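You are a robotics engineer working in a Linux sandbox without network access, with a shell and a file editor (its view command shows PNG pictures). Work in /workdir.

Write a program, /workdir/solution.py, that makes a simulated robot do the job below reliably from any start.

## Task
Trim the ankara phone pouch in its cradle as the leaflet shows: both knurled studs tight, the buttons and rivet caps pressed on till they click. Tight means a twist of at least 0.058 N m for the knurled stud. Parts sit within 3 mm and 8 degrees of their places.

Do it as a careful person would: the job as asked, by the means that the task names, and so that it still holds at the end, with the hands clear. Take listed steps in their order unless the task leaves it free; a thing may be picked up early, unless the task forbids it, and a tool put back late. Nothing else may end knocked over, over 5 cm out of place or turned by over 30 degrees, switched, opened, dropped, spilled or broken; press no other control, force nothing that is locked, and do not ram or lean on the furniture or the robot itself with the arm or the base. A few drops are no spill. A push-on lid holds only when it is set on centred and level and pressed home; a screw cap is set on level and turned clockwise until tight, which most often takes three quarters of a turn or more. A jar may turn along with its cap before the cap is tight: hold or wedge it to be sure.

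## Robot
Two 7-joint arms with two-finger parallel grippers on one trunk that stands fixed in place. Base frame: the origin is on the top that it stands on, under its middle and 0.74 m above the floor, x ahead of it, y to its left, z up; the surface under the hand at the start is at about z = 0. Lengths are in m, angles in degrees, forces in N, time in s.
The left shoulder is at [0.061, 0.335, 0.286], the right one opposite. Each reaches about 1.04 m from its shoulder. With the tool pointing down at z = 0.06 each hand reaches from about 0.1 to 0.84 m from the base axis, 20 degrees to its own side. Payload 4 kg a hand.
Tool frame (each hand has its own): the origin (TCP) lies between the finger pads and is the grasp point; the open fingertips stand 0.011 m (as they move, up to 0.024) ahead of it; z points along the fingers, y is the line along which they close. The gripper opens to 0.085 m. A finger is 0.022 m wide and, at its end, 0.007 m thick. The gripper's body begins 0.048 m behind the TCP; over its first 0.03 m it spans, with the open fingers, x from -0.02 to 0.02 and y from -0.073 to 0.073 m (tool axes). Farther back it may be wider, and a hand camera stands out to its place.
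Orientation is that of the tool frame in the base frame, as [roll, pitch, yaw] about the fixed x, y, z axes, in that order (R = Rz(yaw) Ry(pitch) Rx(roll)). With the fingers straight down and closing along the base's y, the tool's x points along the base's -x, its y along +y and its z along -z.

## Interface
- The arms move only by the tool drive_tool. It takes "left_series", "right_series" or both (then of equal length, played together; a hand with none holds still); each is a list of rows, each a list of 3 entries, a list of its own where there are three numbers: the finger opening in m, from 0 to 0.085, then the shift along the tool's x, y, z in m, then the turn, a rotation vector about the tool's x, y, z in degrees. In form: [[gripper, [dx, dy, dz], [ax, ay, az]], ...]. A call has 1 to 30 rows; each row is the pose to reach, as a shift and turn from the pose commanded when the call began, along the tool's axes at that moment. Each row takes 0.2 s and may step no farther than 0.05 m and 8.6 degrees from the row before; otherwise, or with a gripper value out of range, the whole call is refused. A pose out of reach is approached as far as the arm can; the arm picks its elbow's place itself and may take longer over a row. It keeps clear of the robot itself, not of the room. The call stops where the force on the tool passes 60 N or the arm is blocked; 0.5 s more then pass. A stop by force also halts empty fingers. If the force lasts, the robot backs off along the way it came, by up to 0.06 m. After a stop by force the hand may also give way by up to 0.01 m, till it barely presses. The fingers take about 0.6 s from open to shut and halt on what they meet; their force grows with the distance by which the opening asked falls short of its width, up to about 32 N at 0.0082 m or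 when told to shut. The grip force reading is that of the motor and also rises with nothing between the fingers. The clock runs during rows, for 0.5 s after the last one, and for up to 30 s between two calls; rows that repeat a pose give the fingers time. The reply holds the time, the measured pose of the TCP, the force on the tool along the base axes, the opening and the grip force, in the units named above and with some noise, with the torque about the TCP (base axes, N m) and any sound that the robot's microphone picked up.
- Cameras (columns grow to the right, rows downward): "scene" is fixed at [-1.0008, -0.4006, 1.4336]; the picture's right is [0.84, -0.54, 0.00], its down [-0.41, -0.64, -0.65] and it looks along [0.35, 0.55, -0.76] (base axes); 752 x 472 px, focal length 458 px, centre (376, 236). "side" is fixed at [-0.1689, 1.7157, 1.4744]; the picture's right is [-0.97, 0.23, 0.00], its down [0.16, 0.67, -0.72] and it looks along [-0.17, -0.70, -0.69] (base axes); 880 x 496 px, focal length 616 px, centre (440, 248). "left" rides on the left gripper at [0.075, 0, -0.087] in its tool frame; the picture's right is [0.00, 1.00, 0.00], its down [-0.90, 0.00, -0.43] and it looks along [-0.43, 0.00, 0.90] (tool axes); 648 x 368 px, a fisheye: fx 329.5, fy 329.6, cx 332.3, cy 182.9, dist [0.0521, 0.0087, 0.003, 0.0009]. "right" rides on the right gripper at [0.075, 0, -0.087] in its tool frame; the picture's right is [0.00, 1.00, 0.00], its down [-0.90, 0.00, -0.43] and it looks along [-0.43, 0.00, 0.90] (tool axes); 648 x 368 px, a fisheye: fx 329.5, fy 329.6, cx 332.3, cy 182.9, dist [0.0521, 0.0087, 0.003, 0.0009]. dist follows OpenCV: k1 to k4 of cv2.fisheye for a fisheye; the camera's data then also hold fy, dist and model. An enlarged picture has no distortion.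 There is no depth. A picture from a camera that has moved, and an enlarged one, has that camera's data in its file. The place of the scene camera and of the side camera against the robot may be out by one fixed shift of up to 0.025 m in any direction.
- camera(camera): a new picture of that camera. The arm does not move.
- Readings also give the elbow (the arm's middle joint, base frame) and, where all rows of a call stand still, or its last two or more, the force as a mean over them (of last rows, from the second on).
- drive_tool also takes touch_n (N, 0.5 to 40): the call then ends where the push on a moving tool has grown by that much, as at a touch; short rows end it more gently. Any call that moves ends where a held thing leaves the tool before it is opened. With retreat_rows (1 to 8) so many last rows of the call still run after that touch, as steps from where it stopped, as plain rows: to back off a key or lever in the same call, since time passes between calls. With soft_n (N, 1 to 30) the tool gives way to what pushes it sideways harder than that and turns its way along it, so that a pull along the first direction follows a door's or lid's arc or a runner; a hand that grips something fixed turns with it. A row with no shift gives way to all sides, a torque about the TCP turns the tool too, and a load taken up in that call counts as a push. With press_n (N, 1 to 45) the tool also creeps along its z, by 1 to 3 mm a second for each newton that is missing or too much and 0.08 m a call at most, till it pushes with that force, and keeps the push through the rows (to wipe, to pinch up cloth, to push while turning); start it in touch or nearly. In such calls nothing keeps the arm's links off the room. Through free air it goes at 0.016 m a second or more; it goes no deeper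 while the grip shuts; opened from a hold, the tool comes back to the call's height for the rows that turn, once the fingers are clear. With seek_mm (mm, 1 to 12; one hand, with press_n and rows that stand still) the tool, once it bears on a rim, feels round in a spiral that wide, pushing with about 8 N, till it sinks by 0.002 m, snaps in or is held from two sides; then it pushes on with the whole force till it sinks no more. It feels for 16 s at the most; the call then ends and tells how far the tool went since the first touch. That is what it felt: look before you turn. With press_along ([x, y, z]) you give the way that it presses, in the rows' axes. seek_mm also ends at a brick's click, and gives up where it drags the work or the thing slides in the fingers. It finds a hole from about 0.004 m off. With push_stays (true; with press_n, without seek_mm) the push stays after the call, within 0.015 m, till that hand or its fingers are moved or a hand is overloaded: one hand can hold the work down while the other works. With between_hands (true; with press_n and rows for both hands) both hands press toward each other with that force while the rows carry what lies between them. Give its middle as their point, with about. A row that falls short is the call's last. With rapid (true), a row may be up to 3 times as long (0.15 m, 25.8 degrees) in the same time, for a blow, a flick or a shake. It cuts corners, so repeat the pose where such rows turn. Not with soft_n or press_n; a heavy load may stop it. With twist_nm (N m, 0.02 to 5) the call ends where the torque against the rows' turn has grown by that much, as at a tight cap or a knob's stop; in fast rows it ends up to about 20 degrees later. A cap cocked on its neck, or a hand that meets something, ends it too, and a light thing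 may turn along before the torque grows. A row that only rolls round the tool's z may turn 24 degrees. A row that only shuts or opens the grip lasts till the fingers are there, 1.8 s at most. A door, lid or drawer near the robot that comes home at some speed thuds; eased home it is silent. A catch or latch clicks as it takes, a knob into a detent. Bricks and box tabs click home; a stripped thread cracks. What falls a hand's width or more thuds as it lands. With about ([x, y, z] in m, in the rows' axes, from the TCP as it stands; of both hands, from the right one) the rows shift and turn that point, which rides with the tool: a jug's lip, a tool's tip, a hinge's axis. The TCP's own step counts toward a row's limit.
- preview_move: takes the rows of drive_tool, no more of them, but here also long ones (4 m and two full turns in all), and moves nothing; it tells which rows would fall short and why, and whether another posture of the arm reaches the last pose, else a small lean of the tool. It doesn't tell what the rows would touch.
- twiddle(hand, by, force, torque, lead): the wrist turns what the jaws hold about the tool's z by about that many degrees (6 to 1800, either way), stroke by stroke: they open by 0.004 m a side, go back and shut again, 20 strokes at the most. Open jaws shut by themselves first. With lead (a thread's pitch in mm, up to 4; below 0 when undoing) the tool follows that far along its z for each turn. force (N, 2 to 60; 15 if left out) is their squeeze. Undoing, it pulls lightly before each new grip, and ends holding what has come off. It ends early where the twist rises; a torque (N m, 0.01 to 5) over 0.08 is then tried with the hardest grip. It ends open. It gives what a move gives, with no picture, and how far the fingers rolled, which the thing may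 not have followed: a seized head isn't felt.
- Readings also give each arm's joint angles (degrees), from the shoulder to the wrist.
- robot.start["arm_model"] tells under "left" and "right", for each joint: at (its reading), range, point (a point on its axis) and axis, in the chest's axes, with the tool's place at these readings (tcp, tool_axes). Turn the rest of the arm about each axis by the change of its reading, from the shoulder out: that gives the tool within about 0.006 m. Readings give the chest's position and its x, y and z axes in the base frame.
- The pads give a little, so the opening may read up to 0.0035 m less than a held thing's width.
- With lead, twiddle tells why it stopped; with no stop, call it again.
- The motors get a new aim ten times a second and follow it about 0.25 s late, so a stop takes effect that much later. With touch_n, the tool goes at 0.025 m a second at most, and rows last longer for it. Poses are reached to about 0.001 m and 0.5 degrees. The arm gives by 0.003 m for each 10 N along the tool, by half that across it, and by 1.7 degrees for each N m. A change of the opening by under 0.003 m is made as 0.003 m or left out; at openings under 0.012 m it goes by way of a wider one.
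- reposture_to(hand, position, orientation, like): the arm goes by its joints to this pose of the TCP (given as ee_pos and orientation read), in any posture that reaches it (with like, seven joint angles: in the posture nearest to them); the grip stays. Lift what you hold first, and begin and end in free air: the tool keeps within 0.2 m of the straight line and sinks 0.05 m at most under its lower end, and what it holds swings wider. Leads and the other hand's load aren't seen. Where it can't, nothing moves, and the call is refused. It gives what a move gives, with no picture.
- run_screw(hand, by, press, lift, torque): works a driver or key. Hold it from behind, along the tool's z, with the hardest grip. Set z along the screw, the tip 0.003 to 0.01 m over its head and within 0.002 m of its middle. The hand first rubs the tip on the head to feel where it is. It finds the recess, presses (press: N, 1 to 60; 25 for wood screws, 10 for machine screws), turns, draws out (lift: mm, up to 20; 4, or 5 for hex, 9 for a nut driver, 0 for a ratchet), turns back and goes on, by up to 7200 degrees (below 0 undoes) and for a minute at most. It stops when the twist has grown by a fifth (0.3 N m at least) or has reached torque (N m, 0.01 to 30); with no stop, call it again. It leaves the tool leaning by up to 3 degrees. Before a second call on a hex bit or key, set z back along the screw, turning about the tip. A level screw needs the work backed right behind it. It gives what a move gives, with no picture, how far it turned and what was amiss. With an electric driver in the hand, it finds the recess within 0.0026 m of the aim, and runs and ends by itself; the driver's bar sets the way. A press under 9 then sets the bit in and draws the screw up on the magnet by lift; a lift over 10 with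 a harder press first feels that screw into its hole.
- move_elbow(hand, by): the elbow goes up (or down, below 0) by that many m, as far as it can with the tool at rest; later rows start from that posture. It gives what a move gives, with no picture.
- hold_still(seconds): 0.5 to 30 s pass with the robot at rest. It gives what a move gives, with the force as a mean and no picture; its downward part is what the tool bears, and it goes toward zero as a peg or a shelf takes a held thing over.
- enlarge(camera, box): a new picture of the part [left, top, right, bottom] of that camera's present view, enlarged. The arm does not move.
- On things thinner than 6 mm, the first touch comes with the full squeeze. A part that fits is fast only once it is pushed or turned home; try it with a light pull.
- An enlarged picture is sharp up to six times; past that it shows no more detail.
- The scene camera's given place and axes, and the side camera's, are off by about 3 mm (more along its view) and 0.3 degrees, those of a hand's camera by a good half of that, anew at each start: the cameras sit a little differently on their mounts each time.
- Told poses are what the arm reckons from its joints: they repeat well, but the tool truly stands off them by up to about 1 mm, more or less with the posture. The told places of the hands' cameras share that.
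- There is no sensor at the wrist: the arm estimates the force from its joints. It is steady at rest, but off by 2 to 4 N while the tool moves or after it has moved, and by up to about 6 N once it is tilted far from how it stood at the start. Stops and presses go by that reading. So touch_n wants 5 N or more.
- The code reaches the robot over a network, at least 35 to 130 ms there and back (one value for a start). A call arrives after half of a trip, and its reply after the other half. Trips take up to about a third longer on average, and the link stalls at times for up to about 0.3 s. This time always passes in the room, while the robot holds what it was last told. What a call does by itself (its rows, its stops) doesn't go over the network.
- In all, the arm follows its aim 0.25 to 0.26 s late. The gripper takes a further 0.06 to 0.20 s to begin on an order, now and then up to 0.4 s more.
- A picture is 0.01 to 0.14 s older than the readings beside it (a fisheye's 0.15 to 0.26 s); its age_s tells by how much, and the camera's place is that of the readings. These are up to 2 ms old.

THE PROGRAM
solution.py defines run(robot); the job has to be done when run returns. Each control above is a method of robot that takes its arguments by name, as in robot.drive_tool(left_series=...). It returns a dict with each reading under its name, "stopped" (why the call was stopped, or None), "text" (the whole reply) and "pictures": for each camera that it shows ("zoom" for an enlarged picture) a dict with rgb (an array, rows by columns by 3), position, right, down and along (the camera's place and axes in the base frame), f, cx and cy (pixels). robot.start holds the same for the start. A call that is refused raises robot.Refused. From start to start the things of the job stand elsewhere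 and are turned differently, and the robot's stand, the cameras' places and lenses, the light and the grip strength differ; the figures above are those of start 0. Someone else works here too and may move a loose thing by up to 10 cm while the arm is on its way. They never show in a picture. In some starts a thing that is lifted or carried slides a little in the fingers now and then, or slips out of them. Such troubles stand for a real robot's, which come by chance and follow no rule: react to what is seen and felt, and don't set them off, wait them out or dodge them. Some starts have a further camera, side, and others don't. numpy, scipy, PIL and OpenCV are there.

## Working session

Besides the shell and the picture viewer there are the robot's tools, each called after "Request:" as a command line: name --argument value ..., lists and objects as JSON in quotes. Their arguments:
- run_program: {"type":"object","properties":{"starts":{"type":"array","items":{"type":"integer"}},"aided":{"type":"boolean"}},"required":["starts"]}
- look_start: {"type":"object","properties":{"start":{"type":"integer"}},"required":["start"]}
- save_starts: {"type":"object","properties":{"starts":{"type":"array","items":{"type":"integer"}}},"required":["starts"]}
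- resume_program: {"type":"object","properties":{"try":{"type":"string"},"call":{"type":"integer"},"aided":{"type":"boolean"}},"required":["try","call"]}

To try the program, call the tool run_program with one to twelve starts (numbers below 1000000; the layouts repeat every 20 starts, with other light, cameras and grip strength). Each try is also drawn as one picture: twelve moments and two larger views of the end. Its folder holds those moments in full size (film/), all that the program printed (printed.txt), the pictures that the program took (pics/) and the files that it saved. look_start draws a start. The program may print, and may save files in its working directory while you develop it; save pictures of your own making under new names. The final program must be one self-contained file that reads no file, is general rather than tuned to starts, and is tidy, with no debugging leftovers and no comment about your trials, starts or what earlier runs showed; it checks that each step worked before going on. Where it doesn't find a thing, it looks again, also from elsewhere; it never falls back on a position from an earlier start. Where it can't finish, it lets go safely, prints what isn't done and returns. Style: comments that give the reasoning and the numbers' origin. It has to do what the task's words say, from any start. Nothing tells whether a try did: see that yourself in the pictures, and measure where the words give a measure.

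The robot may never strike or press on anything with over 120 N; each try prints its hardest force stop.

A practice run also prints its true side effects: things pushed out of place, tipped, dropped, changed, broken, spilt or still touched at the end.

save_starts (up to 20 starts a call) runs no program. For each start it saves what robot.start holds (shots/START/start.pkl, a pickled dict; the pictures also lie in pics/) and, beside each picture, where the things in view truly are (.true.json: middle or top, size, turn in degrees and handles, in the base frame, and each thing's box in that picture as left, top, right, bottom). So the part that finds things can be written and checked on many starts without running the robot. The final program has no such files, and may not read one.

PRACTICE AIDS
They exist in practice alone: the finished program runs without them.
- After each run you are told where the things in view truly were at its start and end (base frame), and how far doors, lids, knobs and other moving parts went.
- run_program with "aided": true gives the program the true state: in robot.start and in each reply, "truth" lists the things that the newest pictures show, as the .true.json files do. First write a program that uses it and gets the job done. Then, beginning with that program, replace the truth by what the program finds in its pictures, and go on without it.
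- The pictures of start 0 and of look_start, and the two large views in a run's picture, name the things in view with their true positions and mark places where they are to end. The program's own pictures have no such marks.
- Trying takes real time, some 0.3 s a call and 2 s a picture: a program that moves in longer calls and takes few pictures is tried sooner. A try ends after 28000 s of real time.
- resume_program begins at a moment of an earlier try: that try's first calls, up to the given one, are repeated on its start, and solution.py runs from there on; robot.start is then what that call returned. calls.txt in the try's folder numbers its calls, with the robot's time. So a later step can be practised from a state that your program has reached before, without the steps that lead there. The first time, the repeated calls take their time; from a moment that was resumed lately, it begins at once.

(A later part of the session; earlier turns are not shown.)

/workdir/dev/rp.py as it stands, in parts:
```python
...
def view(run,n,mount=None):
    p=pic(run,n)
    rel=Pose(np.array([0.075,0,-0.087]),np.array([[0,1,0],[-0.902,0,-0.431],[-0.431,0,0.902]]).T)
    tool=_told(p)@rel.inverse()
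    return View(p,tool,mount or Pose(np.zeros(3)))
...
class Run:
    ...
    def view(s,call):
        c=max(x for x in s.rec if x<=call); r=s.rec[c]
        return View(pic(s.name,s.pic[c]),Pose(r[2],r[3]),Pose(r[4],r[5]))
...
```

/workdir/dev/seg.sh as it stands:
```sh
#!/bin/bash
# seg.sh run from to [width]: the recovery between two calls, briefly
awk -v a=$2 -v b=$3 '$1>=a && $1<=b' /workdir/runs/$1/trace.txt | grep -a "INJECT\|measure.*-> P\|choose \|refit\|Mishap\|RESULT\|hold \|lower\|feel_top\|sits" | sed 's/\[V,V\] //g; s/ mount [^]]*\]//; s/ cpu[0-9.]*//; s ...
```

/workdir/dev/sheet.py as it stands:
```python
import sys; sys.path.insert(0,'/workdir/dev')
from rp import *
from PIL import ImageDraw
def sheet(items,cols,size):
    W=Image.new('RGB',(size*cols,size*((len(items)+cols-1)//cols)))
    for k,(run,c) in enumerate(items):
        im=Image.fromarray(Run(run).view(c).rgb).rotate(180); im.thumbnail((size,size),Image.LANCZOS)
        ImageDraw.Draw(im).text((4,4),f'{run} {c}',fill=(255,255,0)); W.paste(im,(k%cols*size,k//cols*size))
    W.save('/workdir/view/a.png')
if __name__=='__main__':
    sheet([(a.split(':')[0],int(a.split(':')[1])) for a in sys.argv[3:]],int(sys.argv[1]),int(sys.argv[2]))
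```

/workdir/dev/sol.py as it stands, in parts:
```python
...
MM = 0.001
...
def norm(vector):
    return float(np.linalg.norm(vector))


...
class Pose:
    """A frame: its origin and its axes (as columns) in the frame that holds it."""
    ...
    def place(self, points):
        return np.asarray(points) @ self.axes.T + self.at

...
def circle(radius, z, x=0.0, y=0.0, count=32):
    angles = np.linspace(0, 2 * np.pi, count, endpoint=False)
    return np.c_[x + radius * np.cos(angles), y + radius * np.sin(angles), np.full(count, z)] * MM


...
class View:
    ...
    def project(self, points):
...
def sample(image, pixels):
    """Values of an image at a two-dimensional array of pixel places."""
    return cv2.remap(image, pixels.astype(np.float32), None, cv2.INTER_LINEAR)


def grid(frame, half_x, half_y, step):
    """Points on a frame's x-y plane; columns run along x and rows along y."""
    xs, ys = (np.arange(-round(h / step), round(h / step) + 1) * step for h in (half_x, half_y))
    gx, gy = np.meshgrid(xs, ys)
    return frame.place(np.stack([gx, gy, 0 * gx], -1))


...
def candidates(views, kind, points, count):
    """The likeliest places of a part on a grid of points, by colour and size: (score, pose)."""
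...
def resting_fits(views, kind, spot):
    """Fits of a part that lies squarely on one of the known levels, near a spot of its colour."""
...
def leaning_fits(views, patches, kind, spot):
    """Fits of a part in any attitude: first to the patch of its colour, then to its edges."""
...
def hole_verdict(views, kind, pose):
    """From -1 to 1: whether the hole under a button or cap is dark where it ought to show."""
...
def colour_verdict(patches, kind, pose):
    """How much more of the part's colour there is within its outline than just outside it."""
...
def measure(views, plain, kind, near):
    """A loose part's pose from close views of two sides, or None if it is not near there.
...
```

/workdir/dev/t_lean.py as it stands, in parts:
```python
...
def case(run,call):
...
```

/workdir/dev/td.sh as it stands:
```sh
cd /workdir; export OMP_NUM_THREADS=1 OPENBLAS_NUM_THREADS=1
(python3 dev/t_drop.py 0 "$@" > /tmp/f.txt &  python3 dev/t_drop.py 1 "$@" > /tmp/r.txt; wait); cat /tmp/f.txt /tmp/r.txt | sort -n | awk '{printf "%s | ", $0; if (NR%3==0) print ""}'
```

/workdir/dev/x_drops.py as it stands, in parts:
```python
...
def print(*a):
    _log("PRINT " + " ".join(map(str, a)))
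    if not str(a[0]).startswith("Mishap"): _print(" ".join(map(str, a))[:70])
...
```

Request:
run_program --starts '[24,22,25,28]' --aided true

```text
start 24: the program ran to its end; ended at 2273 s after 1564 calls; force stops 0; side effects: none; picture: runs/022_start24/film.png
truly, at the start (base frame, m): dotted pocket band middle [0.327, 0.39, 0.019], turned -90.0 degrees; yellow closing tab middle [0.237, 0.009, 0.019], turned -90.0 degrees; strap loop middle [0.312, 0.026, 0.019], turned -90.0 degrees; strap loop middle [0.312, -0.069, 0.019], turned -90.0 degrees; knurled stud middle [0.176, -0.193, 0.006], turned 97.0 degrees; knurled stud middle [0.146, 0.152, 0.006], turned 167.0 degrees; rivet cap middle [0.357, 0.465, 0.021], turned -90.0 degrees; rivet cap middle [0.302, 0.465, 0.021], turned -90.0 degrees; large button middle [0.237, -0.065, 0.023], turned -90.0 degrees; green covered button middle [0.222, 0.41, 0.022], turned -90.0 degrees; orange covered button middle [0.222, 0.465, 0.022], turned -90.0 degrees; white covered button middle [0.222, 0.355, 0.022], turned -90.0 degrees; pouch work board middle [0.292, 0.2, 0.01], turned -90.0 degrees; stiffened phone pouch middle [0.252, 0.2, 0.025], turned -90.0 degrees; pouch leaflet middle [0.543, 0.251, 0.133], turned -90.0 degrees; folded green pouch middle [0.21, 0.8, 0.009], turned -86.0 degrees
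truly, at the end (base frame, m): dotted pocket band middle [0.253, 0.26, 0.029], turned -90.0 degrees; yellow closing tab middle [0.253, 0.148, 0.029], turned -90.0 degrees; strap loop middle [0.288, 0.145, 0.029], turned -91.0 degrees; strap loop middle [0.218, 0.145, 0.029], turned -92.0 degrees; knurled stud middle [0.218, 0.149, 0.041], turned 25.0 degrees; knurled stud middle [0.288, 0.149, 0.041], turned 155.0 degrees; rivet cap middle [0.219, 0.26, 0.035], turned 179.0 degrees; rivet cap middle [0.287, 0.26, 0.035], turned -120.0 degrees; large button middle [0.253, 0.164, 0.037], turned -119.0 degrees; green covered button middle [0.222, 0.211, 0.032], turned 179.0 degrees; orange covered button middle [0.253, 0.211, 0.032], turned -138.0 degrees; white covered button middle [0.284, 0.211, 0.032], turned -89.0 degrees; folded green pouch middle [0.21, 0.8, 0.009], turned -86.0 degrees; folded orange pouch middle [0.11, 0.765, 0.009], turned -96.0 degrees

start 22: the program ran to its end; ended at 2453 s after 1857 calls; force stops 0; side effects: none; picture: runs/022_start22/film.png
truly, at the start (base frame, m): dotted pocket band middle [0.377, 0.34, 0.019], turned -90.0 degrees; yellow closing tab middle [0.287, -0.041, 0.019], turned -90.0 degrees; strap loop middle [0.362, -0.024, 0.019], turned -90.0 degrees; strap loop middle [0.362, -0.119, 0.019], turned -90.0 degrees; knurled stud middle [0.449, -0.135, 0.015], turned -169.0 degrees; knurled stud middle [0.418, -0.16, 0.015], turned -165.0 degrees; rivet cap middle [0.407, 0.415, 0.021], turned -90.0 degrees; rivet cap middle [0.352, 0.415, 0.021], turned -90.0 degrees; large button middle [0.287, -0.115, 0.023], turned -90.0 degrees; green covered button middle [0.272, 0.36, 0.022],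 turned -90.0 degrees; orange covered button middle [0.272, 0.415, 0.022], turned -90.0 degrees; white covered button middle [0.272, 0.305, 0.022], turned -90.0 degrees; stiffened phone pouch middle [0.302, 0.15, 0.025], turned -90.0 degrees; pouch work board middle [0.342, 0.15, 0.01], turned -90.0 degrees; pouch leaflet middle [0.61, 0.159, 0.133], turned -89.0 degrees; folded green pouch middle [0.26, 0.75, 0.009], turned -86.0 degrees
truly, at the end (base frame, m): dotted pocket band middle [0.304, 0.208, 0.029], turned -91.0 degrees; yellow closing tab middle [0.303, 0.096, 0.029], turned -90.0 degrees; strap loop middle [0.337, 0.093, 0.029], turned -92.0 degrees; strap loop middle [0.268, 0.093, 0.029], turned -90.0 degrees; knurled stud middle [0.338, 0.097, 0.041], turned -158.0 degrees; knurled stud middle [0.268, 0.097, 0.041], turned 174.0 degrees; rivet cap middle [0.374, 0.197, 0.013], turned 175.0 degrees; rivet cap middle [0.27, 0.208, 0.035], turned -174.0 degrees; large button middle [0.303, 0.112, 0.037], turned 160.0 degrees; green covered button middle [0.272, 0.159, 0.032], turned -166.0 degrees; orange covered button middle [0.303, 0.159, 0.032], turned -149.0 degrees; white covered button middle [0.334, 0.159, 0.032], turned -88.0 degrees; folded green pouch middle [0.26, 0.75, 0.009], turned -86.0 degrees; folded orange pouch middle [0.16, 0.715, 0.009], turned -96.0 degrees; coiled strap middle [0.061, 0.731, 0.009], turned 90.0 degrees; pink mailer right lid wing middle [0.283, 0.943, 0.002], turned to 0.0 degrees (shut 90.0, open 0.0)
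truly, parts that move: pink mailer right lid wing turns from 90 (shut) to 0 (open) degrees: 0 at the start, 0 to 0 on the way, 0 at the end
failed rivet34

start 25: the program ran to its end; ended at 703 s after 456 calls; force stops 0; side effects: none; picture: runs/022_start25/film.png
truly, at the start (base frame, m): dotted pocket band middle [0.377, 0.39, 0.019], turned -90.0 degrees; yellow closing tab middle [0.287, 0.009, 0.019], turned -90.0 degrees; strap loop middle [0.362, 0.026, 0.019], turned -90.0 degrees; strap loop middle [0.362, -0.069, 0.019], turned -90.0 degrees; knurled stud middle [0.134, 0.004, 0.006], turned -68.0 degrees; knurled stud middle [0.409, -0.101, 0.015], turned -65.0 degrees; rivet cap middle [0.407, 0.465, 0.021], turned -90.0 degrees; rivet cap middle [0.352, 0.465, 0.021], turned -90.0 degrees; large button middle [0.287, -0.065, 0.023], turned -90.0 degrees; green covered button middle [0.272, 0.41, 0.022], turned -90.0 degrees; orange covered button middle [0.272, 0.465, 0.022], turned -90.0 degrees; white covered button middle [0.272, 0.355, 0.022], turned -90.0 degrees; stiffened phone pouch middle [0.302, 0.2, 0.025], turned -90.0 degrees; pouch work board middle [0.342, 0.2, 0.01], turned -90.0 degrees; pouch leaflet middle [0.609, 0.196, 0.133], turned -92.0 degrees
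truly, at the end (base frame, m): dotted pocket band middle [0.378, 0.39, 0.019], turned -90.0 degrees; yellow closing tab middle [0.288, 0.009, 0.019], turned -90.0 degrees; strap loop middle [0.349, 0.125, 0.029], turned -96.0 degrees; strap loop middle [0.363, -0.069, 0.019], turned -90.0 degrees; knurled stud middle [0.134, 0.004, 0.006], turned -68.0 degrees; knurled stud middle [0.41, -0.101, 0.015], turned -65.0 degrees; rivet cap middle [0.408, 0.465, 0.021], turned -90.0 degrees; rivet cap middle [0.353, 0.465, 0.021], turned -90.0 degrees; large button middle [0.288, -0.065, 0.023], turned -90.0 degrees; green covered button middle [0.273, 0.41, 0.022], turned -90.0 degrees; orange covered button middle [0.273, 0.465, 0.022], turned -90.0 degrees; white covered button middle [0.273, 0.355, 0.022], turned -90.0 degrees; folded green pouch middle [0.26, 0.8, 0.009], turned -86.0 degrees; folded orange pouch middle [0.16, 0.765, 0.009], turned -96.0 degrees; coiled strap middle [0.061, 0.781, 0.009], turned 90.0 degrees
failed strap35

start 28: the program ran to its end; ended at 3061 s after 2233 calls; force stops 0; side effects: none; picture: runs/022_start28/film.png
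truly, at the start (base frame, m): dotted pocket band middle [0.377, 0.44, 0.019], turned -90.0 degrees; yellow closing tab middle [0.287, 0.059, 0.019], turned -90.0 degrees; strap loop middle [0.362, 0.076, 0.019], turned -90.0 degrees; strap loop middle [0.362, -0.019, 0.019], turned -90.0 degrees; knurled stud middle [0.41, 0.145, 0.015], turned -8.0 degrees; knurled stud middle [0.184, 0.033, 0.006], turned -14.0 degrees; rivet cap middle [0.407, 0.515, 0.021], turned -90.0 degrees; rivet cap middle [0.352, 0.515, 0.021], turned -90.0 degrees; large button middle [0.287, -0.015, 0.023], turned -90.0 degrees; green covered button middle [0.272, 0.46, 0.022], turned -90.0 degrees; orange covered button middle [0.272, 0.515, 0.022], turned -90.0 degrees; white covered button middle [0.272, 0.405, 0.022], turned -90.0 degrees; folded green pouch middle [0.26, 0.85, 0.009], turned -86.0 degrees; pouch leaflet middle [0.598, 0.34, 0.133], turned -88.0 degrees; stiffened phone pouch middle [0.302, 0.25, 0.025], turned -90.0 degrees; pouch work board middle [0.342, 0.25, 0.01], turned -90.0 degrees
truly, at the end (base frame, m): dotted pocket band middle [0.303, 0.309, 0.029], turned 90.0 degrees; yellow closing tab middle [0.304, 0.198, 0.029], turned -90.0 degrees; strap loop middle [0.339, 0.194, 0.029], turned -90.0 degrees; strap loop middle [0.269, 0.195, 0.029], turned -90.0 degrees; knurled stud middle [0.339, 0.198, 0.041], turned -19.0 degrees; knurled stud middle [0.237, 0.161, 0.016], turned 55.0 degrees; rivet cap middle [0.27, 0.309, 0.035], turned 171.0 degrees; rivet cap middle [0.338, 0.309, 0.035], turned -88.0 degrees; large button middle [0.304, 0.213, 0.037], turned 109.0 degrees; green covered button middle [0.273, 0.26, 0.032], turned -169.0 degrees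; orange covered button middle [0.304, 0.26, 0.032], turned -94.0 degrees; white covered button middle [0.335, 0.26, 0.032], turned -58.0 degrees; folded green pouch middle [0.26, 0.85, 0.009], turned -86.0 degrees; folded orange pouch middle [0.16, 0.815, 0.009], turned -96.0 degrees; pouch leaflet middle [0.598, 0.34, 0.133], turned -88.0 degrees
failed knurled-35
```

```bash
cd /workdir; for s in 24 22 25 28; do echo "== $s: $(grep -a "RESULT" runs/022_start$s/trace.txt | awk '{printf "%s:%s%s(%s-%s) ", substr($4,1,5), substr($5,1,1), $7, $11, $1}')"; done; grep -ac "draw_out.*True" runs/022_*/trace.txt
```

```text
== 24: strap:o1(69-170) knurl:o1(214-294) knurl:o1(321-452) closi:o1(470-567) large:a1(586-648) large:o2(648-809) white:o1(827-910) orang:o1(928-1011) green:o1(1028-1111) pocke:o1(1130-1215) rivet:a1(1234-1373) rivet:o1(1373-1458) rivet:o1(1476-1561) 
== 22: strap:o1(62-138) knurl:o2(182-314) knurl:o1(331-419) closi:o1(436-513) large:a1(532-616) large:o1(616-726) white:o1(748-830) orang:o1(845-929) green:o1(948-1034) pocke:o2(1052-1191) rivet:F6(1214-1686) rivet:o1(1733-1854) 
== 25: strap:F6(67-453) 
== 28: strap:o1(68-168) knurl:o1(214-298) knurl:F6(318-666) closi:o1(719-795) large:a1(812-902) large:o1(902-1001) white:o1(1022-1123) orang:o1(1141-1229) green:o1(1247-1328) pocke:o4(1346-1665) rivet:a1(1680-1740) rivet:o1(1740-1822) rivet:o6(1837-2230) 
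runs/022_start22/trace.txt:0
runs/022_start24/trace.txt:0
runs/022_start25/trace.txt:5
runs/022_start28/trace.txt:2
```

```bash
cd /workdir; dev/seg.sh 022_start22 1214 1686 150 | grep -v "sits\|refit" | head -24; echo; dev/seg.sh 022_start25 67 453 120 | grep -v "sits\|refit"| head -22; echo; dev/seg.sh 022_start28 318 666 130 | grep -v "sits\|refit" | head -14
```

```text
1214 INJECT rivet at S(337,207,90 y-165 l0)
1260 measure rivet -> P(338,219,33 y-90 t17) TRUE [337,218,35] y-82 t0 [352,415,21] y-90 t0
1262 choose -> Plan(14 right S(339,210,59 y-85 l20) S(416,211,73 y-145 l0) a0 BENCH)
1270 !! hold Trouble: the rivet cap is not in the fingers
1270 PRINT Mishap: the rivet cap is not in the fingers
1311 measure rivet -> P(341,221,34 y-151 t90) TRUE [337,219,35] y-83 t0 [352,415,21] y-90 t0
1312 choose -> Plan(44 left S(346,224,55 y-152 l-20) S(422,220,70 y-125 l-30) a3 BENCH)
1318 hold L [341,220,34] gap 13 F 26 held [-3,0,25]
1319 PRINT Mishap: the left arm stopped: stopped in row 4 (left hand): the held thing left the tool; the commanded pose is now the measured one
1366 measure rivet -> P(292,227,39 y180 t180) TRUE [291,228,35] y-126 t180 [352,415,21] y-90 t0
1368 choose -> Plan(38 right S(299,227,58 y-180 l-30) S(415,65,61 y-85 l60) a-6 BENCH)
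1378 hold R [292,226,39] gap 13 F 22 held [6,0,24]
1390 measure rivet -> P(414,90,16 y-82 t90) TRUE [414,87,16] y3 t90 [352,415,21] y-90 t0
1391 choose -> Plan(19 left S(416,77,36 y-263 l-30) S(418,227,61 y-275 l60) a-3 BENCH)
1403 hold L [414,88,16] gap 13 F 21 held [2,-0,21]
1414 measure rivet -> P(419,205,17 y180 t180) TRUE [418,206,13] y-26 t180 [352,415,21] y-90 t0
1416 choose -> Plan(38 right S(414,210,36 y-45 l-30) S(415,65,61 y-85 l60) a-6 BENCH)
1425 hold R [416,207,17] gap 13 F 22 held [6,0,24]
1437 measure rivet -> P(415,91,16 y-86 t90) TRUE [415,88,16] y16 t85 [352,415,21] y-90 t0
1438 choose -> Plan(19 left S(416,78,36 y-266 l-30) S(418,227,61 y-275 l60) a-3 BENCH)
1445 hold L [415,89,16] gap 13 F 22 held [3,0,22]
1456 measure rivet -> P(418,205,17 y180 t180) TRUE [417,206,13] y-74 t180 [352,415,21] y-90 t0
1458 choose -> Plan(38 right S(414,210,36 y-45 l-30) S(415,65,61 y-85 l60) a-6 BENCH)
1465 hold R [416,207,17] gap 13 F 21 held [6,-0,24]

67 INJECT strap at S(336,155,90 y-90 l0)
113 measure strap -> P(342,139,33 y-86 t53) TRUE [346,130,36] y-87 t48 [362,-69,19] y-90 t0 [61,781,9] y90 t0
115 choose -> Plan(2 right S(344,140,67 y-132 l0) S(346,105,54 y-132 l0) a0 BENCH)
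127 measure strap -> P(349,137,27 y-88 t0) TRUE [350,127,29] y-89 t0 [362,-69,19] y-90 t0 [61,781,9] y90 t0
129 choose -> Plan(11 right S(349,140,52 y-89 l0) S(337,155,52 y-90 l0) a0)
136 !! hold Trouble: the strap loop is not in the fingers
136 PRINT Mishap: the strap loop is not in the fingers
177 measure strap -> P(350,137,27 y-89 t0) TRUE [351,127,29] y-90 t0 [362,-69,19] y-90 t0 [61,781,9] y90 t0
178 choose -> Plan(12 left S(350,140,52 y-90 l0) S(338,155,52 y-90 l0) a0)
187 !! hold Trouble: the strap loop is not in the fingers
187 PRINT Mishap: the strap loop is not in the fingers
233 measure strap -> P(351,138,27 y-90 t0) TRUE [351,128,29] y-90 t0 [363,-69,19] y-90 t0 [61,781,9] y90 t0
234 choose -> Plan(2 left S(351,138,55 y-225 l0) S(350,103,55 y-225 l0) a0 BENCH)
245 measure strap -> P(351,135,27 y-90 t0) TRUE [352,125,29] y-91 t0 [363,-69,19] y-90 t0 [61,781,9] y90 t0
246 choose -> Plan(10 left S(351,138,52 y-271 l0) S(338,155,52 y-270 l0) a0)
253 !! hold Trouble: the strap loop is not in the fingers
253 PRINT Mishap: the strap loop is not in the fingers
299 measure strap -> P(350,135,27 y-90 t0) TRUE [351,126,29] y-91 t0 [363,-69,19] y-90 t0 [61,781,9] y90 t0
300 choose -> Plan(2 left S(350,135,55 y-226 l0) S(350,100,55 y-226 l0) a0 BENCH)
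311 measure strap -> P(351,135,27 y-91 t0) TRUE [351,124,29] y-92 t0 [363,-69,19] y-90 t0 [61,781,9] y90 t0
313 choose -> Plan(13 right S(351,138,52 y-272 l0) S(338,154,52 y-270 l0) a0)
321 !! hold Trouble: the strap loop is not in the fingers

318 INJECT knurled at S(262,174,90 y-135 l0)
369 measure knurled -> P(231,164,16 y-38 t90) TRUE [339,197,41] y-22 t0 [236,161,16] y55 t90
371 choose -> Plan(47 right S(242,155,36 y-219 l-30) S(417,168,61 y-85 l60) a-3 BENCH)
379 PRINT Mishap: the fingers met something beside the knurled stud
430 measure knurled -> P(231,163,16 y-39 t90) TRUE [336,197,41] y-22 t0 [236,161,16] y55 t90
431 choose -> Plan(51 left S(240,156,37 y-220 l-30) S(414,330,61 y-275 l60) a-6 BENCH)
437 PRINT Mishap: the fingers met something beside the knurled stud
488 measure knurled -> P(231,162,16 y-32 t90) TRUE [338,199,41] y-22 t0 [236,161,16] y55 t90
489 choose -> Plan(44 left S(240,156,37 y-212 l-30) S(415,332,61 y-275 l60) a-6 BENCH)
493 PRINT Mishap: the fingers met something beside the knurled stud
544 measure knurled -> P(231,163,16 y-34 t90) TRUE [339,199,41] y-21 t0 [236,161,16] y55 t90
546 choose -> Plan(47 right S(236,159,36 y-215 l-10) S(417,170,61 y-85 l60) a-3 BENCH)
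553 PRINT Mishap: the fingers met something beside the knurled stud
604 measure knurled -> P(232,163,16 y-38 t90) TRUE [337,199,41] y-22 t0 [236,161,16] y55 t90
```

```bash
cd /workdir/dev; python3 sheet.py 5 270 022_start22:1259 022_start22:1390 022_start22:1414 022_start22:1437 022_start25:176 022_start25:310 022_start28:366 022_start28:369 022_start28:429 022_start28:487; ./seg.sh 022_start22 1465 1686 100 | grep "measure\|Mishap"; ./seg.sh 022_start28 1837 2230 130 | grep "measure\|Mishap\|choose" | head -20
```

```text
1477 measure rivet -> P(413,91,16 y-83 t90) TRUE [413,89,16] y173 t85 [352,415,21] y-90 t0
1496 measure rivet -> P(418,208,12 y-135 t29) TRUE [417,208,13] y-117 t180 [352,415,21] y-90 t0
1508 PRINT Mishap: the rivet cap is not in the fingers
1559 measure rivet -> P(421,214,16 y-120 t90) TRUE [422,213,13] y-56 t180 [352,415,21] y-90 t0
1567 PRINT Mishap: the left arm stopped: stopped in row 6 (left hand): the held thing left the tool;
1619 measure rivet -> P(390,195,17 y180 t180) TRUE [388,195,13] y9 t180 [352,415,21] y-90 t0
1634 PRINT Mishap: the right arm stopped: stopped in row 6 (right hand): the held thing left the too
1680 measure rivet -> P(373,201,16 y-88 t90) TRUE [373,197,13] y175 t180 [352,415,21] y-90 t0
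1686 PRINT Mishap: the fingers met something beside the rivet cap
1889 measure rivet -> P(336,461,9 y0 t0) TRUE [338,463,13] y-87 t0 [337,309,35] y-88 t0
1890 choose -> Plan(4 left S(341,461,36 y-180 l-12) S(274,308,58 y-180 l-12) a0)
1897 PRINT Mishap: the left arm stopped: stopped in row 3 (left hand): the held thing left the tool; the commanded pose is now the
1948 measure rivet -> P(337,460,9 y0 t0) TRUE [337,463,13] y-91 t0 [337,309,35] y-88 t0
1949 choose -> Plan(4 left S(341,458,36 y-210 l-12) S(273,306,58 y-210 l-12) a0)
1960 PRINT Mishap: the rivet cap is not in the fingers
2011 measure rivet -> P(337,463,9 y0 t0) TRUE [336,463,13] y-93 t0 [337,309,35] y-88 t0
2013 choose -> Plan(5 left S(339,459,36 y-60 l12) S(273,305,58 y-45 l12) a0)
2020 PRINT Mishap: the rivet cap is not in the fingers
2071 measure rivet -> P(333,460,9 y0 t0) TRUE [335,463,13] y-93 t0 [337,309,35] y-88 t0
2078 choose -> Plan(6 left S(338,457,36 y-30 l12) S(272,305,58 y-45 l12) a0)
2087 PRINT Mishap: the left arm stopped: stopped in row 3 (left hand): the held thing left the tool; the commanded pose is now the
2138 measure rivet -> P(332,461,16 y33 t90) TRUE [334,464,13] y-101 t0 [337,309,35] y-88 t0
2139 choose -> Plan(22 left S(340,466,36 y-146 l-30) S(416,329,61 y-275 l60) a-6 BENCH)
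2145 PRINT Mishap: the rivet cap is not in the fingers
2196 measure rivet -> P(332,460,9 y0 t0) TRUE [333,461,13] y-100 t0 [337,309,35] y-88 t0
2199 choose -> Plan(6 left S(331,460,36 y-45 l-12) S(270,307,58 y-135 l-12) a-4)
```

View /workdir/view/a.png

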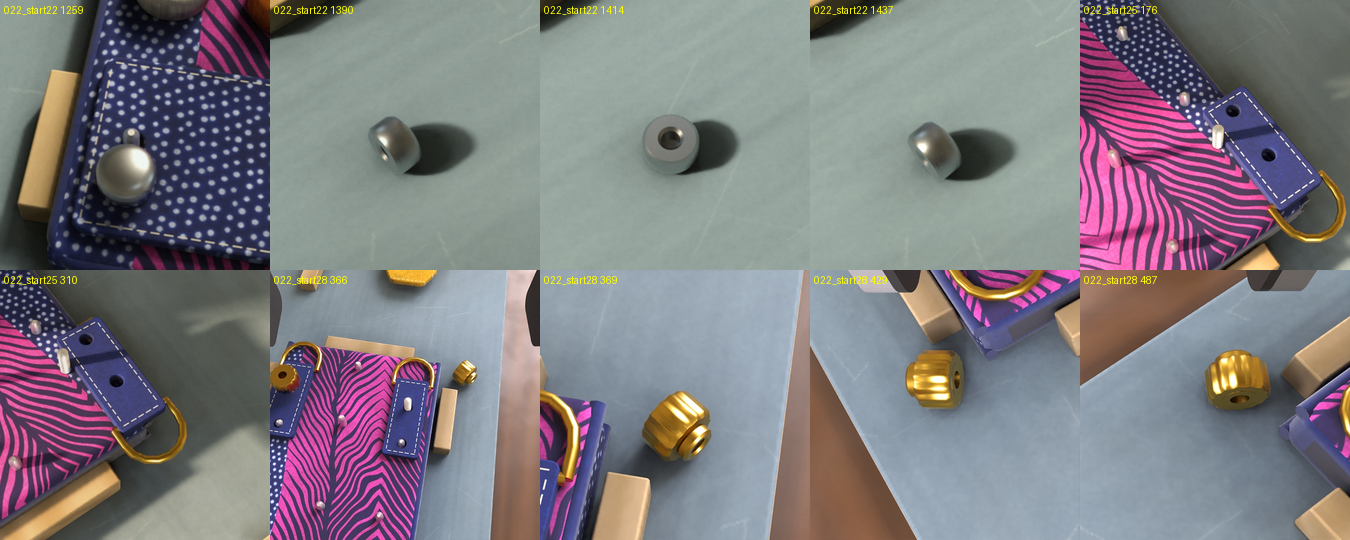

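```bash
cd /workdir/dev; cat > t_cap.py <<'E'
import sys; sys.path.insert(0,'/workdir/dev')
from t_lean import *
from t_drop import overlay as ov
T=[]
for a in sys.argv[1:]:
    views,plain,kind,near,tr=case(a.split(':')[0],int(a.split(':')[1]))
    spots = candidates(plain[-1:], kind, grid(Pose(near), 0.06, 0.06, MM), 3)
    patches = [view.patches(kind.colour, near) for view in plain]
    s,spot=sorted(spots,key=lambda s:norm(s[1].at-near))[0]
    print(a,tr[5:35])
    for nm,fits in (('rest',resting_fits(views,kind,spot)),('lean',leaning_fits(views,patches,kind,spot))):
        for sh,p in sorted(fits,key=lambda f:-f[0])[:4 if nm=='rest' else 1]:
            print('  ',nm,'%.2f'%sh,np.round(p.place(kind.middle)*1e3),'axis',np.round(p.axes[:,2],1),'c%.2f h%.2f'%(colour_verdict(patches,kind,p),hole_verdict(views,kind,p)))
    p=measure(views,plain,kind,near)
    T.append(np.vstack([ov(v,kind,p,p.place(kind.middle) if p else near,260) for v in views]))
Image.fromarray(np.hstack(T)).save('/workdir/view/a.png')
E
python3 t_cap.py 022_start22:1390 022_start22:1437 022_start22:1496 022_start22:1559 022_start22:1680 022_start28:2138; cat ../runs/01[78]_*/trace.txt | grep -ao "Plan([0-9.]*" | cut -c6- | awk '{printf "%d\n",$1}' | sort -n | uniq -c | tr '\n' ';' | tr -s ' '
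```

```text
022_start22:1390 [414, 87, 16] y3.0 t90 [352, 4
   rest 0.56 [415.  86.  16.] axis [ 0.1 -1.   0. ] c0.21 h0.00
   rest 0.51 [415.  86.  16.] axis [ 0.2 -1.   0. ] c0.23 h0.00
   rest 0.50 [415.  88.  16.] axis [-0.1  1.   0. ] c0.22 h1.00
   rest 0.50 [414.  85.  16.] axis [-0.3 -1.   0. ] c0.28 h0.00
   lean 0.39 [414.  88.  14.] axis [-0.4  0.3 -0.9] c0.33 h-0.69
022_start22:1437 [415, 88, 16] y16.0 t85 [352, 
   rest 0.64 [416.  87.  16.] axis [ 0.1 -1.   0. ] c0.26 h0.00
   rest 0.50 [416.  86.  16.] axis [-0.2 -1.   0. ] c0.28 h0.00
   rest 0.50 [416.  89.  16.] axis [-0.  1.  0.] c0.24 h-0.21
   rest 0.50 [416.  86.  16.] axis [ 0.2 -1.   0. ] c0.30 h0.00
   lean 0.37 [413.  90.   9.] axis [-0.8 -0.1 -0.6] c0.27 h-0.41
022_start22:1496 [417, 208, 13] y-117.0 t180 [3
   rest 0.55 [418. 204.  16.] axis [-0.3 -0.9  0. ] c0.39 h0.00
   rest 0.37 [421. 202.  24.] axis [-0.3 -0.9  0. ] c0.32 h0.00
   rest 0.32 [426. 200.  34.] axis [ 0.7 -0.7  0. ] c0.24 h0.00
   rest 0.27 [426. 200.  34.] axis [ 0.5 -0.9  0. ] c0.25 h0.00
   lean 0.77 [418. 206.  17.] axis [-0.2 -0.5  0.9] c0.37 h0.00
022_start22:1559 [422, 213, 13] y-56.0 t180 [35
   rest 0.51 [420. 211.  16.] axis [-0.5 -0.9  0. ] c0.24 h0.00
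   rest 0.47 [422. 211.  16.] axis [ 0.5 -0.9  0. ] c0.25 h0.00
   rest 0.45 [420. 211.  16.] axis [-0.2 -1.   0. ] c0.24 h0.00
   rest 0.40 [422. 214.   7.] axis [-0.9 -0.5  0. ] c0.29 h0.00
   lean 0.56 [421. 211.  17.] axis [-0.  -0.8  0.6] c0.26 h0.00
022_start22:1680 [373, 197, 13] y175.0 t180 [35
   rest 0.53 [373. 197.  16.] axis [ 0. -1.  0.] c0.27 h0.00
   rest 0.52 [373. 198.  16.] axis [-0.2 -1.   0. ] c0.27 h0.00
   rest 0.50 [375. 198.  16.] axis [ 0.3 -0.9  0. ] c0.21 h0.00
   rest 0.48 [374. 198.  21.] axis [0. 0. 1.] c0.23 h0.00
   lean 0.56 [374. 198.  14.] axis [-0.1 -1.  -0.1] c0.26 h0.00
022_start28:2138 [334, 464, 13] y-101.0 t0 [337
   rest 0.56 [336. 464.  16.] axis [0.8 0.6 0. ] c0.07 h0.00
   rest 0.53 [333. 461.   7.] axis [0.5 0.9 0. ] c0.04 h0.00
   rest 0.52 [332. 461.   7.] axis [0.9 0.5 0. ] c0.03 h0.00
   rest 0.49 [336. 463.  16.] axis [0.7 0.7 0. ] c0.06 h0.00
   lean 0.62 [334. 463.  11.] axis [-0.5  0.1 -0.9] c0.01 h-0.76
 190 0; 38 1; 36 2; 10 3; 14 4; 10 6; 2 18; 2 24;
```

View /workdir/view/a.png

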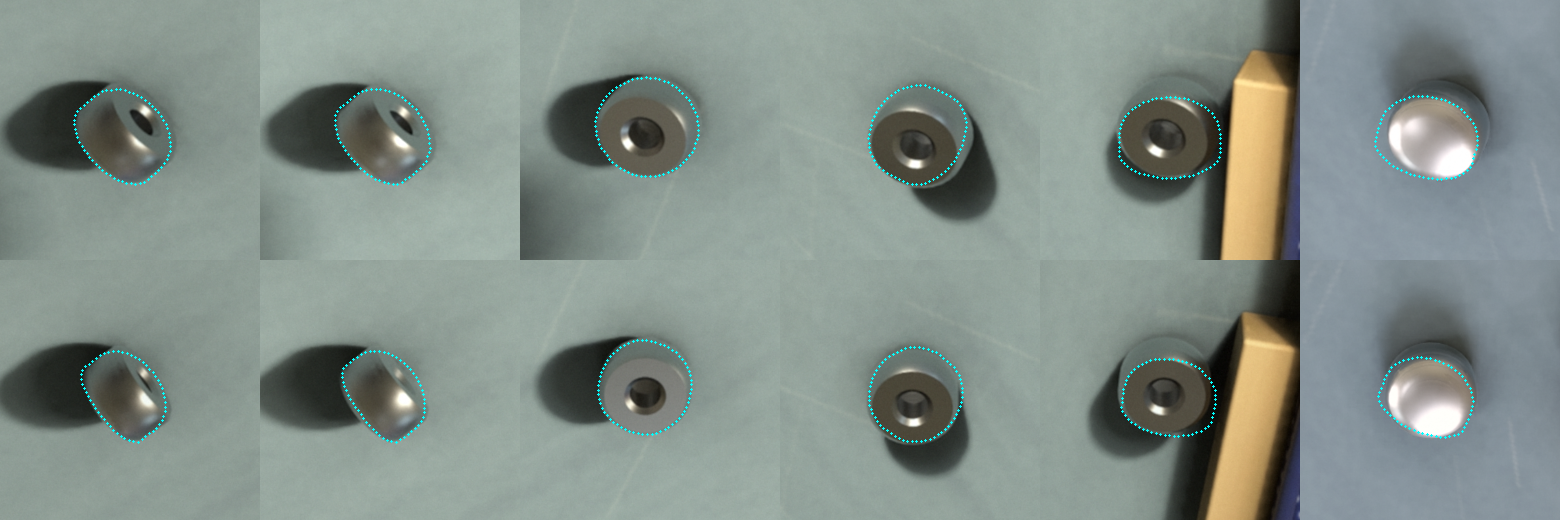

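```bash
cd /workdir/dev; cat > /tmp/c.py <<'E'
import sys; sys.path.insert(0,'/workdir/dev')
from t_lean import *
T=[]
for call,vi,ax,c in ((1390,1,(-0.1,1,0),(415,87,16)),(1437,1,(-0.1,1,0),(416,88,16)),(1559,1,(0,0,-1),(421,212,13.2))):
    views,plain,kind,near,tr=case('022_start22',call); v=views[vi]
    ax=np.array(ax,float);ax/=norm(ax); c=np.array(c)*MM
    sight=(c-v.camera.at);sight/=norm(sight)
    r=np.cross(ax,sight); r/=norm(r); u=np.cross(sight,r)
    print(call,'angle of sight to axis %.0f'%np.degrees(np.arccos(sight@ax)))
    pts=grid(Pose(c,np.c_[r,-u,sight]),0.011,0.011,0.05*MM)
    im=sample(v.rgb,v.project(pts.reshape(-1,3)).reshape(*pts.shape[:2],2)).astype(np.float32)
    im=np.clip((im-im.min())/(np.percentile(im,99.5)-im.min()),0,1)**0.8*255; im=im.astype(np.uint8).copy()
    for k in range(0,441,40):
        for j in range(0,441,40): cv2.circle(im,(k+20,j+20),1,(255,0,0),-1)
    T.append(im)
Image.fromarray(np.hstack(T)).save('/workdir/view/a.png')
E
python3 /tmp/c.py
```

```text
1390 angle of sight to axis 75
1437 angle of sight to axis 75
1559 angle of sight to axis 27
```

View /workdir/view/a.png

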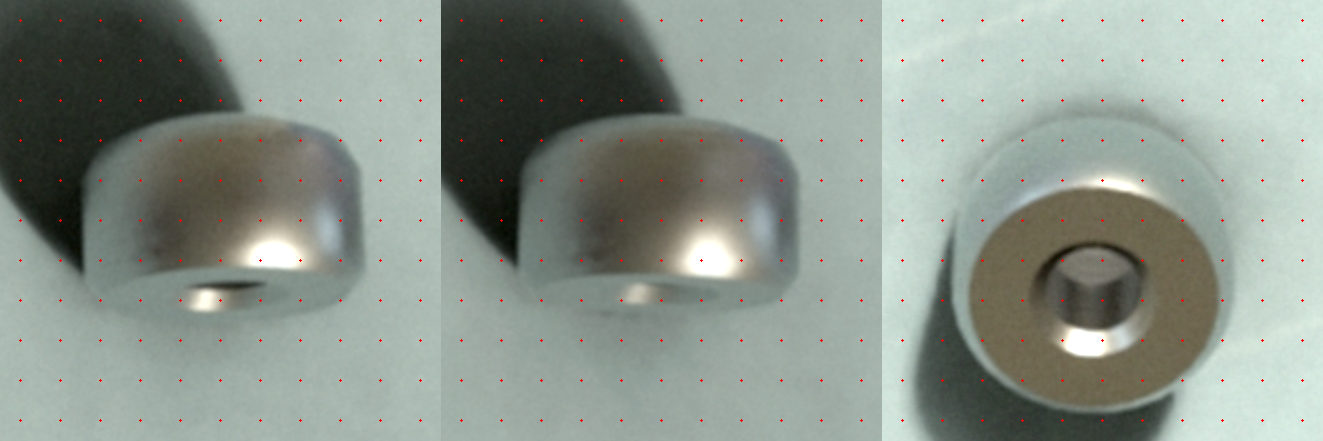

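```bash
cd /workdir/dev; cat t_meas.py | head -50; head -30 t_sits.py; bash td.sh rivet
```

```text
"""Replays the inspections of traced runs: python3 dev/t_meas.py RUNGLOB [all]"""
import sys,re,glob; sys.path.insert(0,'/workdir/dev')
from rp import *
import sol
K={'pocket':BAND,'strap':STRAP,'closing':TAB,'knurled':STUD,'large':LARGE,'white':WHITE,'orange':ORANGE,'green':GREEN,'rivet':CAP}
Q={}
for fn in('resting_fits','leaning_fits'):
    def w(*a,f=getattr(sol,fn),fn=fn):
        Q[fn]=f(*a); return Q[fn]
    setattr(sol,fn,w)
for d in sorted(glob.glob('/workdir/runs/'+sys.argv[1])):
    R=Run(os.path.basename(d))
    for l in R.trace:
        g=re.match(r'\s*(\d+)\s+\d+\s+measure \S+ \S+ (\w+) \[(.*?)\] -> (P\(.*? t([\d.]+)\)|None)',l)
        if not g or (len(sys.argv)<3 and (g[5] in('0.0',None) or g[2]=='rivet')): continue
        c=int(g[1]); cs=sorted(x for x in R.rec if x<=c)[-2:]; vs=[R.view(x) for x in cs]; kind=K[g[2]]
        near=np.array(eval(g[3]))*MM; p=sol.measure(vs,vs,kind,near)
        pa=[v.patches(kind.colour,near) for v in vs]
        print(d[-8:],c,g[2],g[4],'now',p and ((p.at*1000).round(1),round(p.tilt,1)),' '.join('%s %s'%(n[:4],[(round(s,2),round(colour_verdict(pa,kind,q),2),round(q.at[2]*1000,1),round(q.tilt)) for s,q in sorted(Q[n],key=lambda t:-t[0])[:2]]) for n in Q).replace('np.float64',''))
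"""lies_at on recorded views: true seats, and empty pins in the wider views"""
import sys,re,glob; sys.path.insert(0,'/workdir/dev')
from rp import *
P={}
for i,p in enumerate(LEAFLET_STEPS): P[p.kind.name.split()[0]+str(p.seat[1])]=(i,p)
def score(v,pl,pouch):
    t=pl.on(pouch).shifted(min(pl.loose,2.2)*MM*Z)
    s,f=fit_outline([v],pl.kind,slide_outline([v],pl.kind,t,3*MM)[1],SLIDE)
    return round(s,2),round(norm(f.at-t.at)*1000,1)
pos={};neg={}
for d in sorted(glob.glob('/workdir/runs/015_*')):
    R=Run(os.path.basename(d)); pouch=None
    for l in R.trace:
        g=re.search(r'locate True P\(([-\d.]+),([-\d.]+),([-\d.]+) y([-\d.]+)',l)
        if g: pouch=Pose.level(*[float(g[i])*MM for i in (1,2,3)],float(g[4])); lc=int(l.split()[0])
        g=re.match(r'\s*(\d+)\s+\d+\s+height_on_pins\s+\w (\S+) ->',l)
        if not g: continue
        i,pl=P[g[2]]
        if not pl.kind.flat: pos.setdefault(pl.kind.name,[]).append(score(R.view(int(g[1])),pl,pouch))
        v=R.view(lc)
        for j,q in enumerate(LEAFLET_STEPS):
            if j>i and not q.kind.flat and v.inside(v.project(q.on(pouch).at),80) and (q.kind is not CAP or i>=9) and (q.kind is not LARGE or i>=4):
                neg.setdefault(q.kind.name,[]).append(score(v,q,pouch))
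for k in pos:
    print(k,'POS n',len(pos[k]),'low',sorted(pos[k])[:4],'far',sorted(x[1] for x in pos[k])[-4:],'| NEG n',len(neg.get(k,[])),sorted(neg.get(k,[]))[-4:])
0 1.14 rivet  None 0s BAD | 0 1.6 rivet 0.61 0.74 [-1, -2, 0] t0 3s | 0 2.6 rivet 0.72 0.51 [0, 1, 0] t0 3s | 
0 4.8 rivet 0.63 0.78 [0, -1, 0] t34 3s BAD | 0 4.9 rivet 0.64 0.46 [1, -1, 0] t0 3s | 0 7.6 rivet 0.56 0.76 [2, -1, 0] t0 3s | 
0 8.6 rivet 0.61 0.69 [-2, 0, 0] t0 3s | 0 9.10 rivet 0.67 0.73 [0, 1, -1] t90 3s BAD | 90 9.12 rivet 0.57 0.34 [0, 3, 0] t90 3s | 
171 8.12 rivet 0.76 0.41 [-2, -1, -1] t180 3s BAD | 
```

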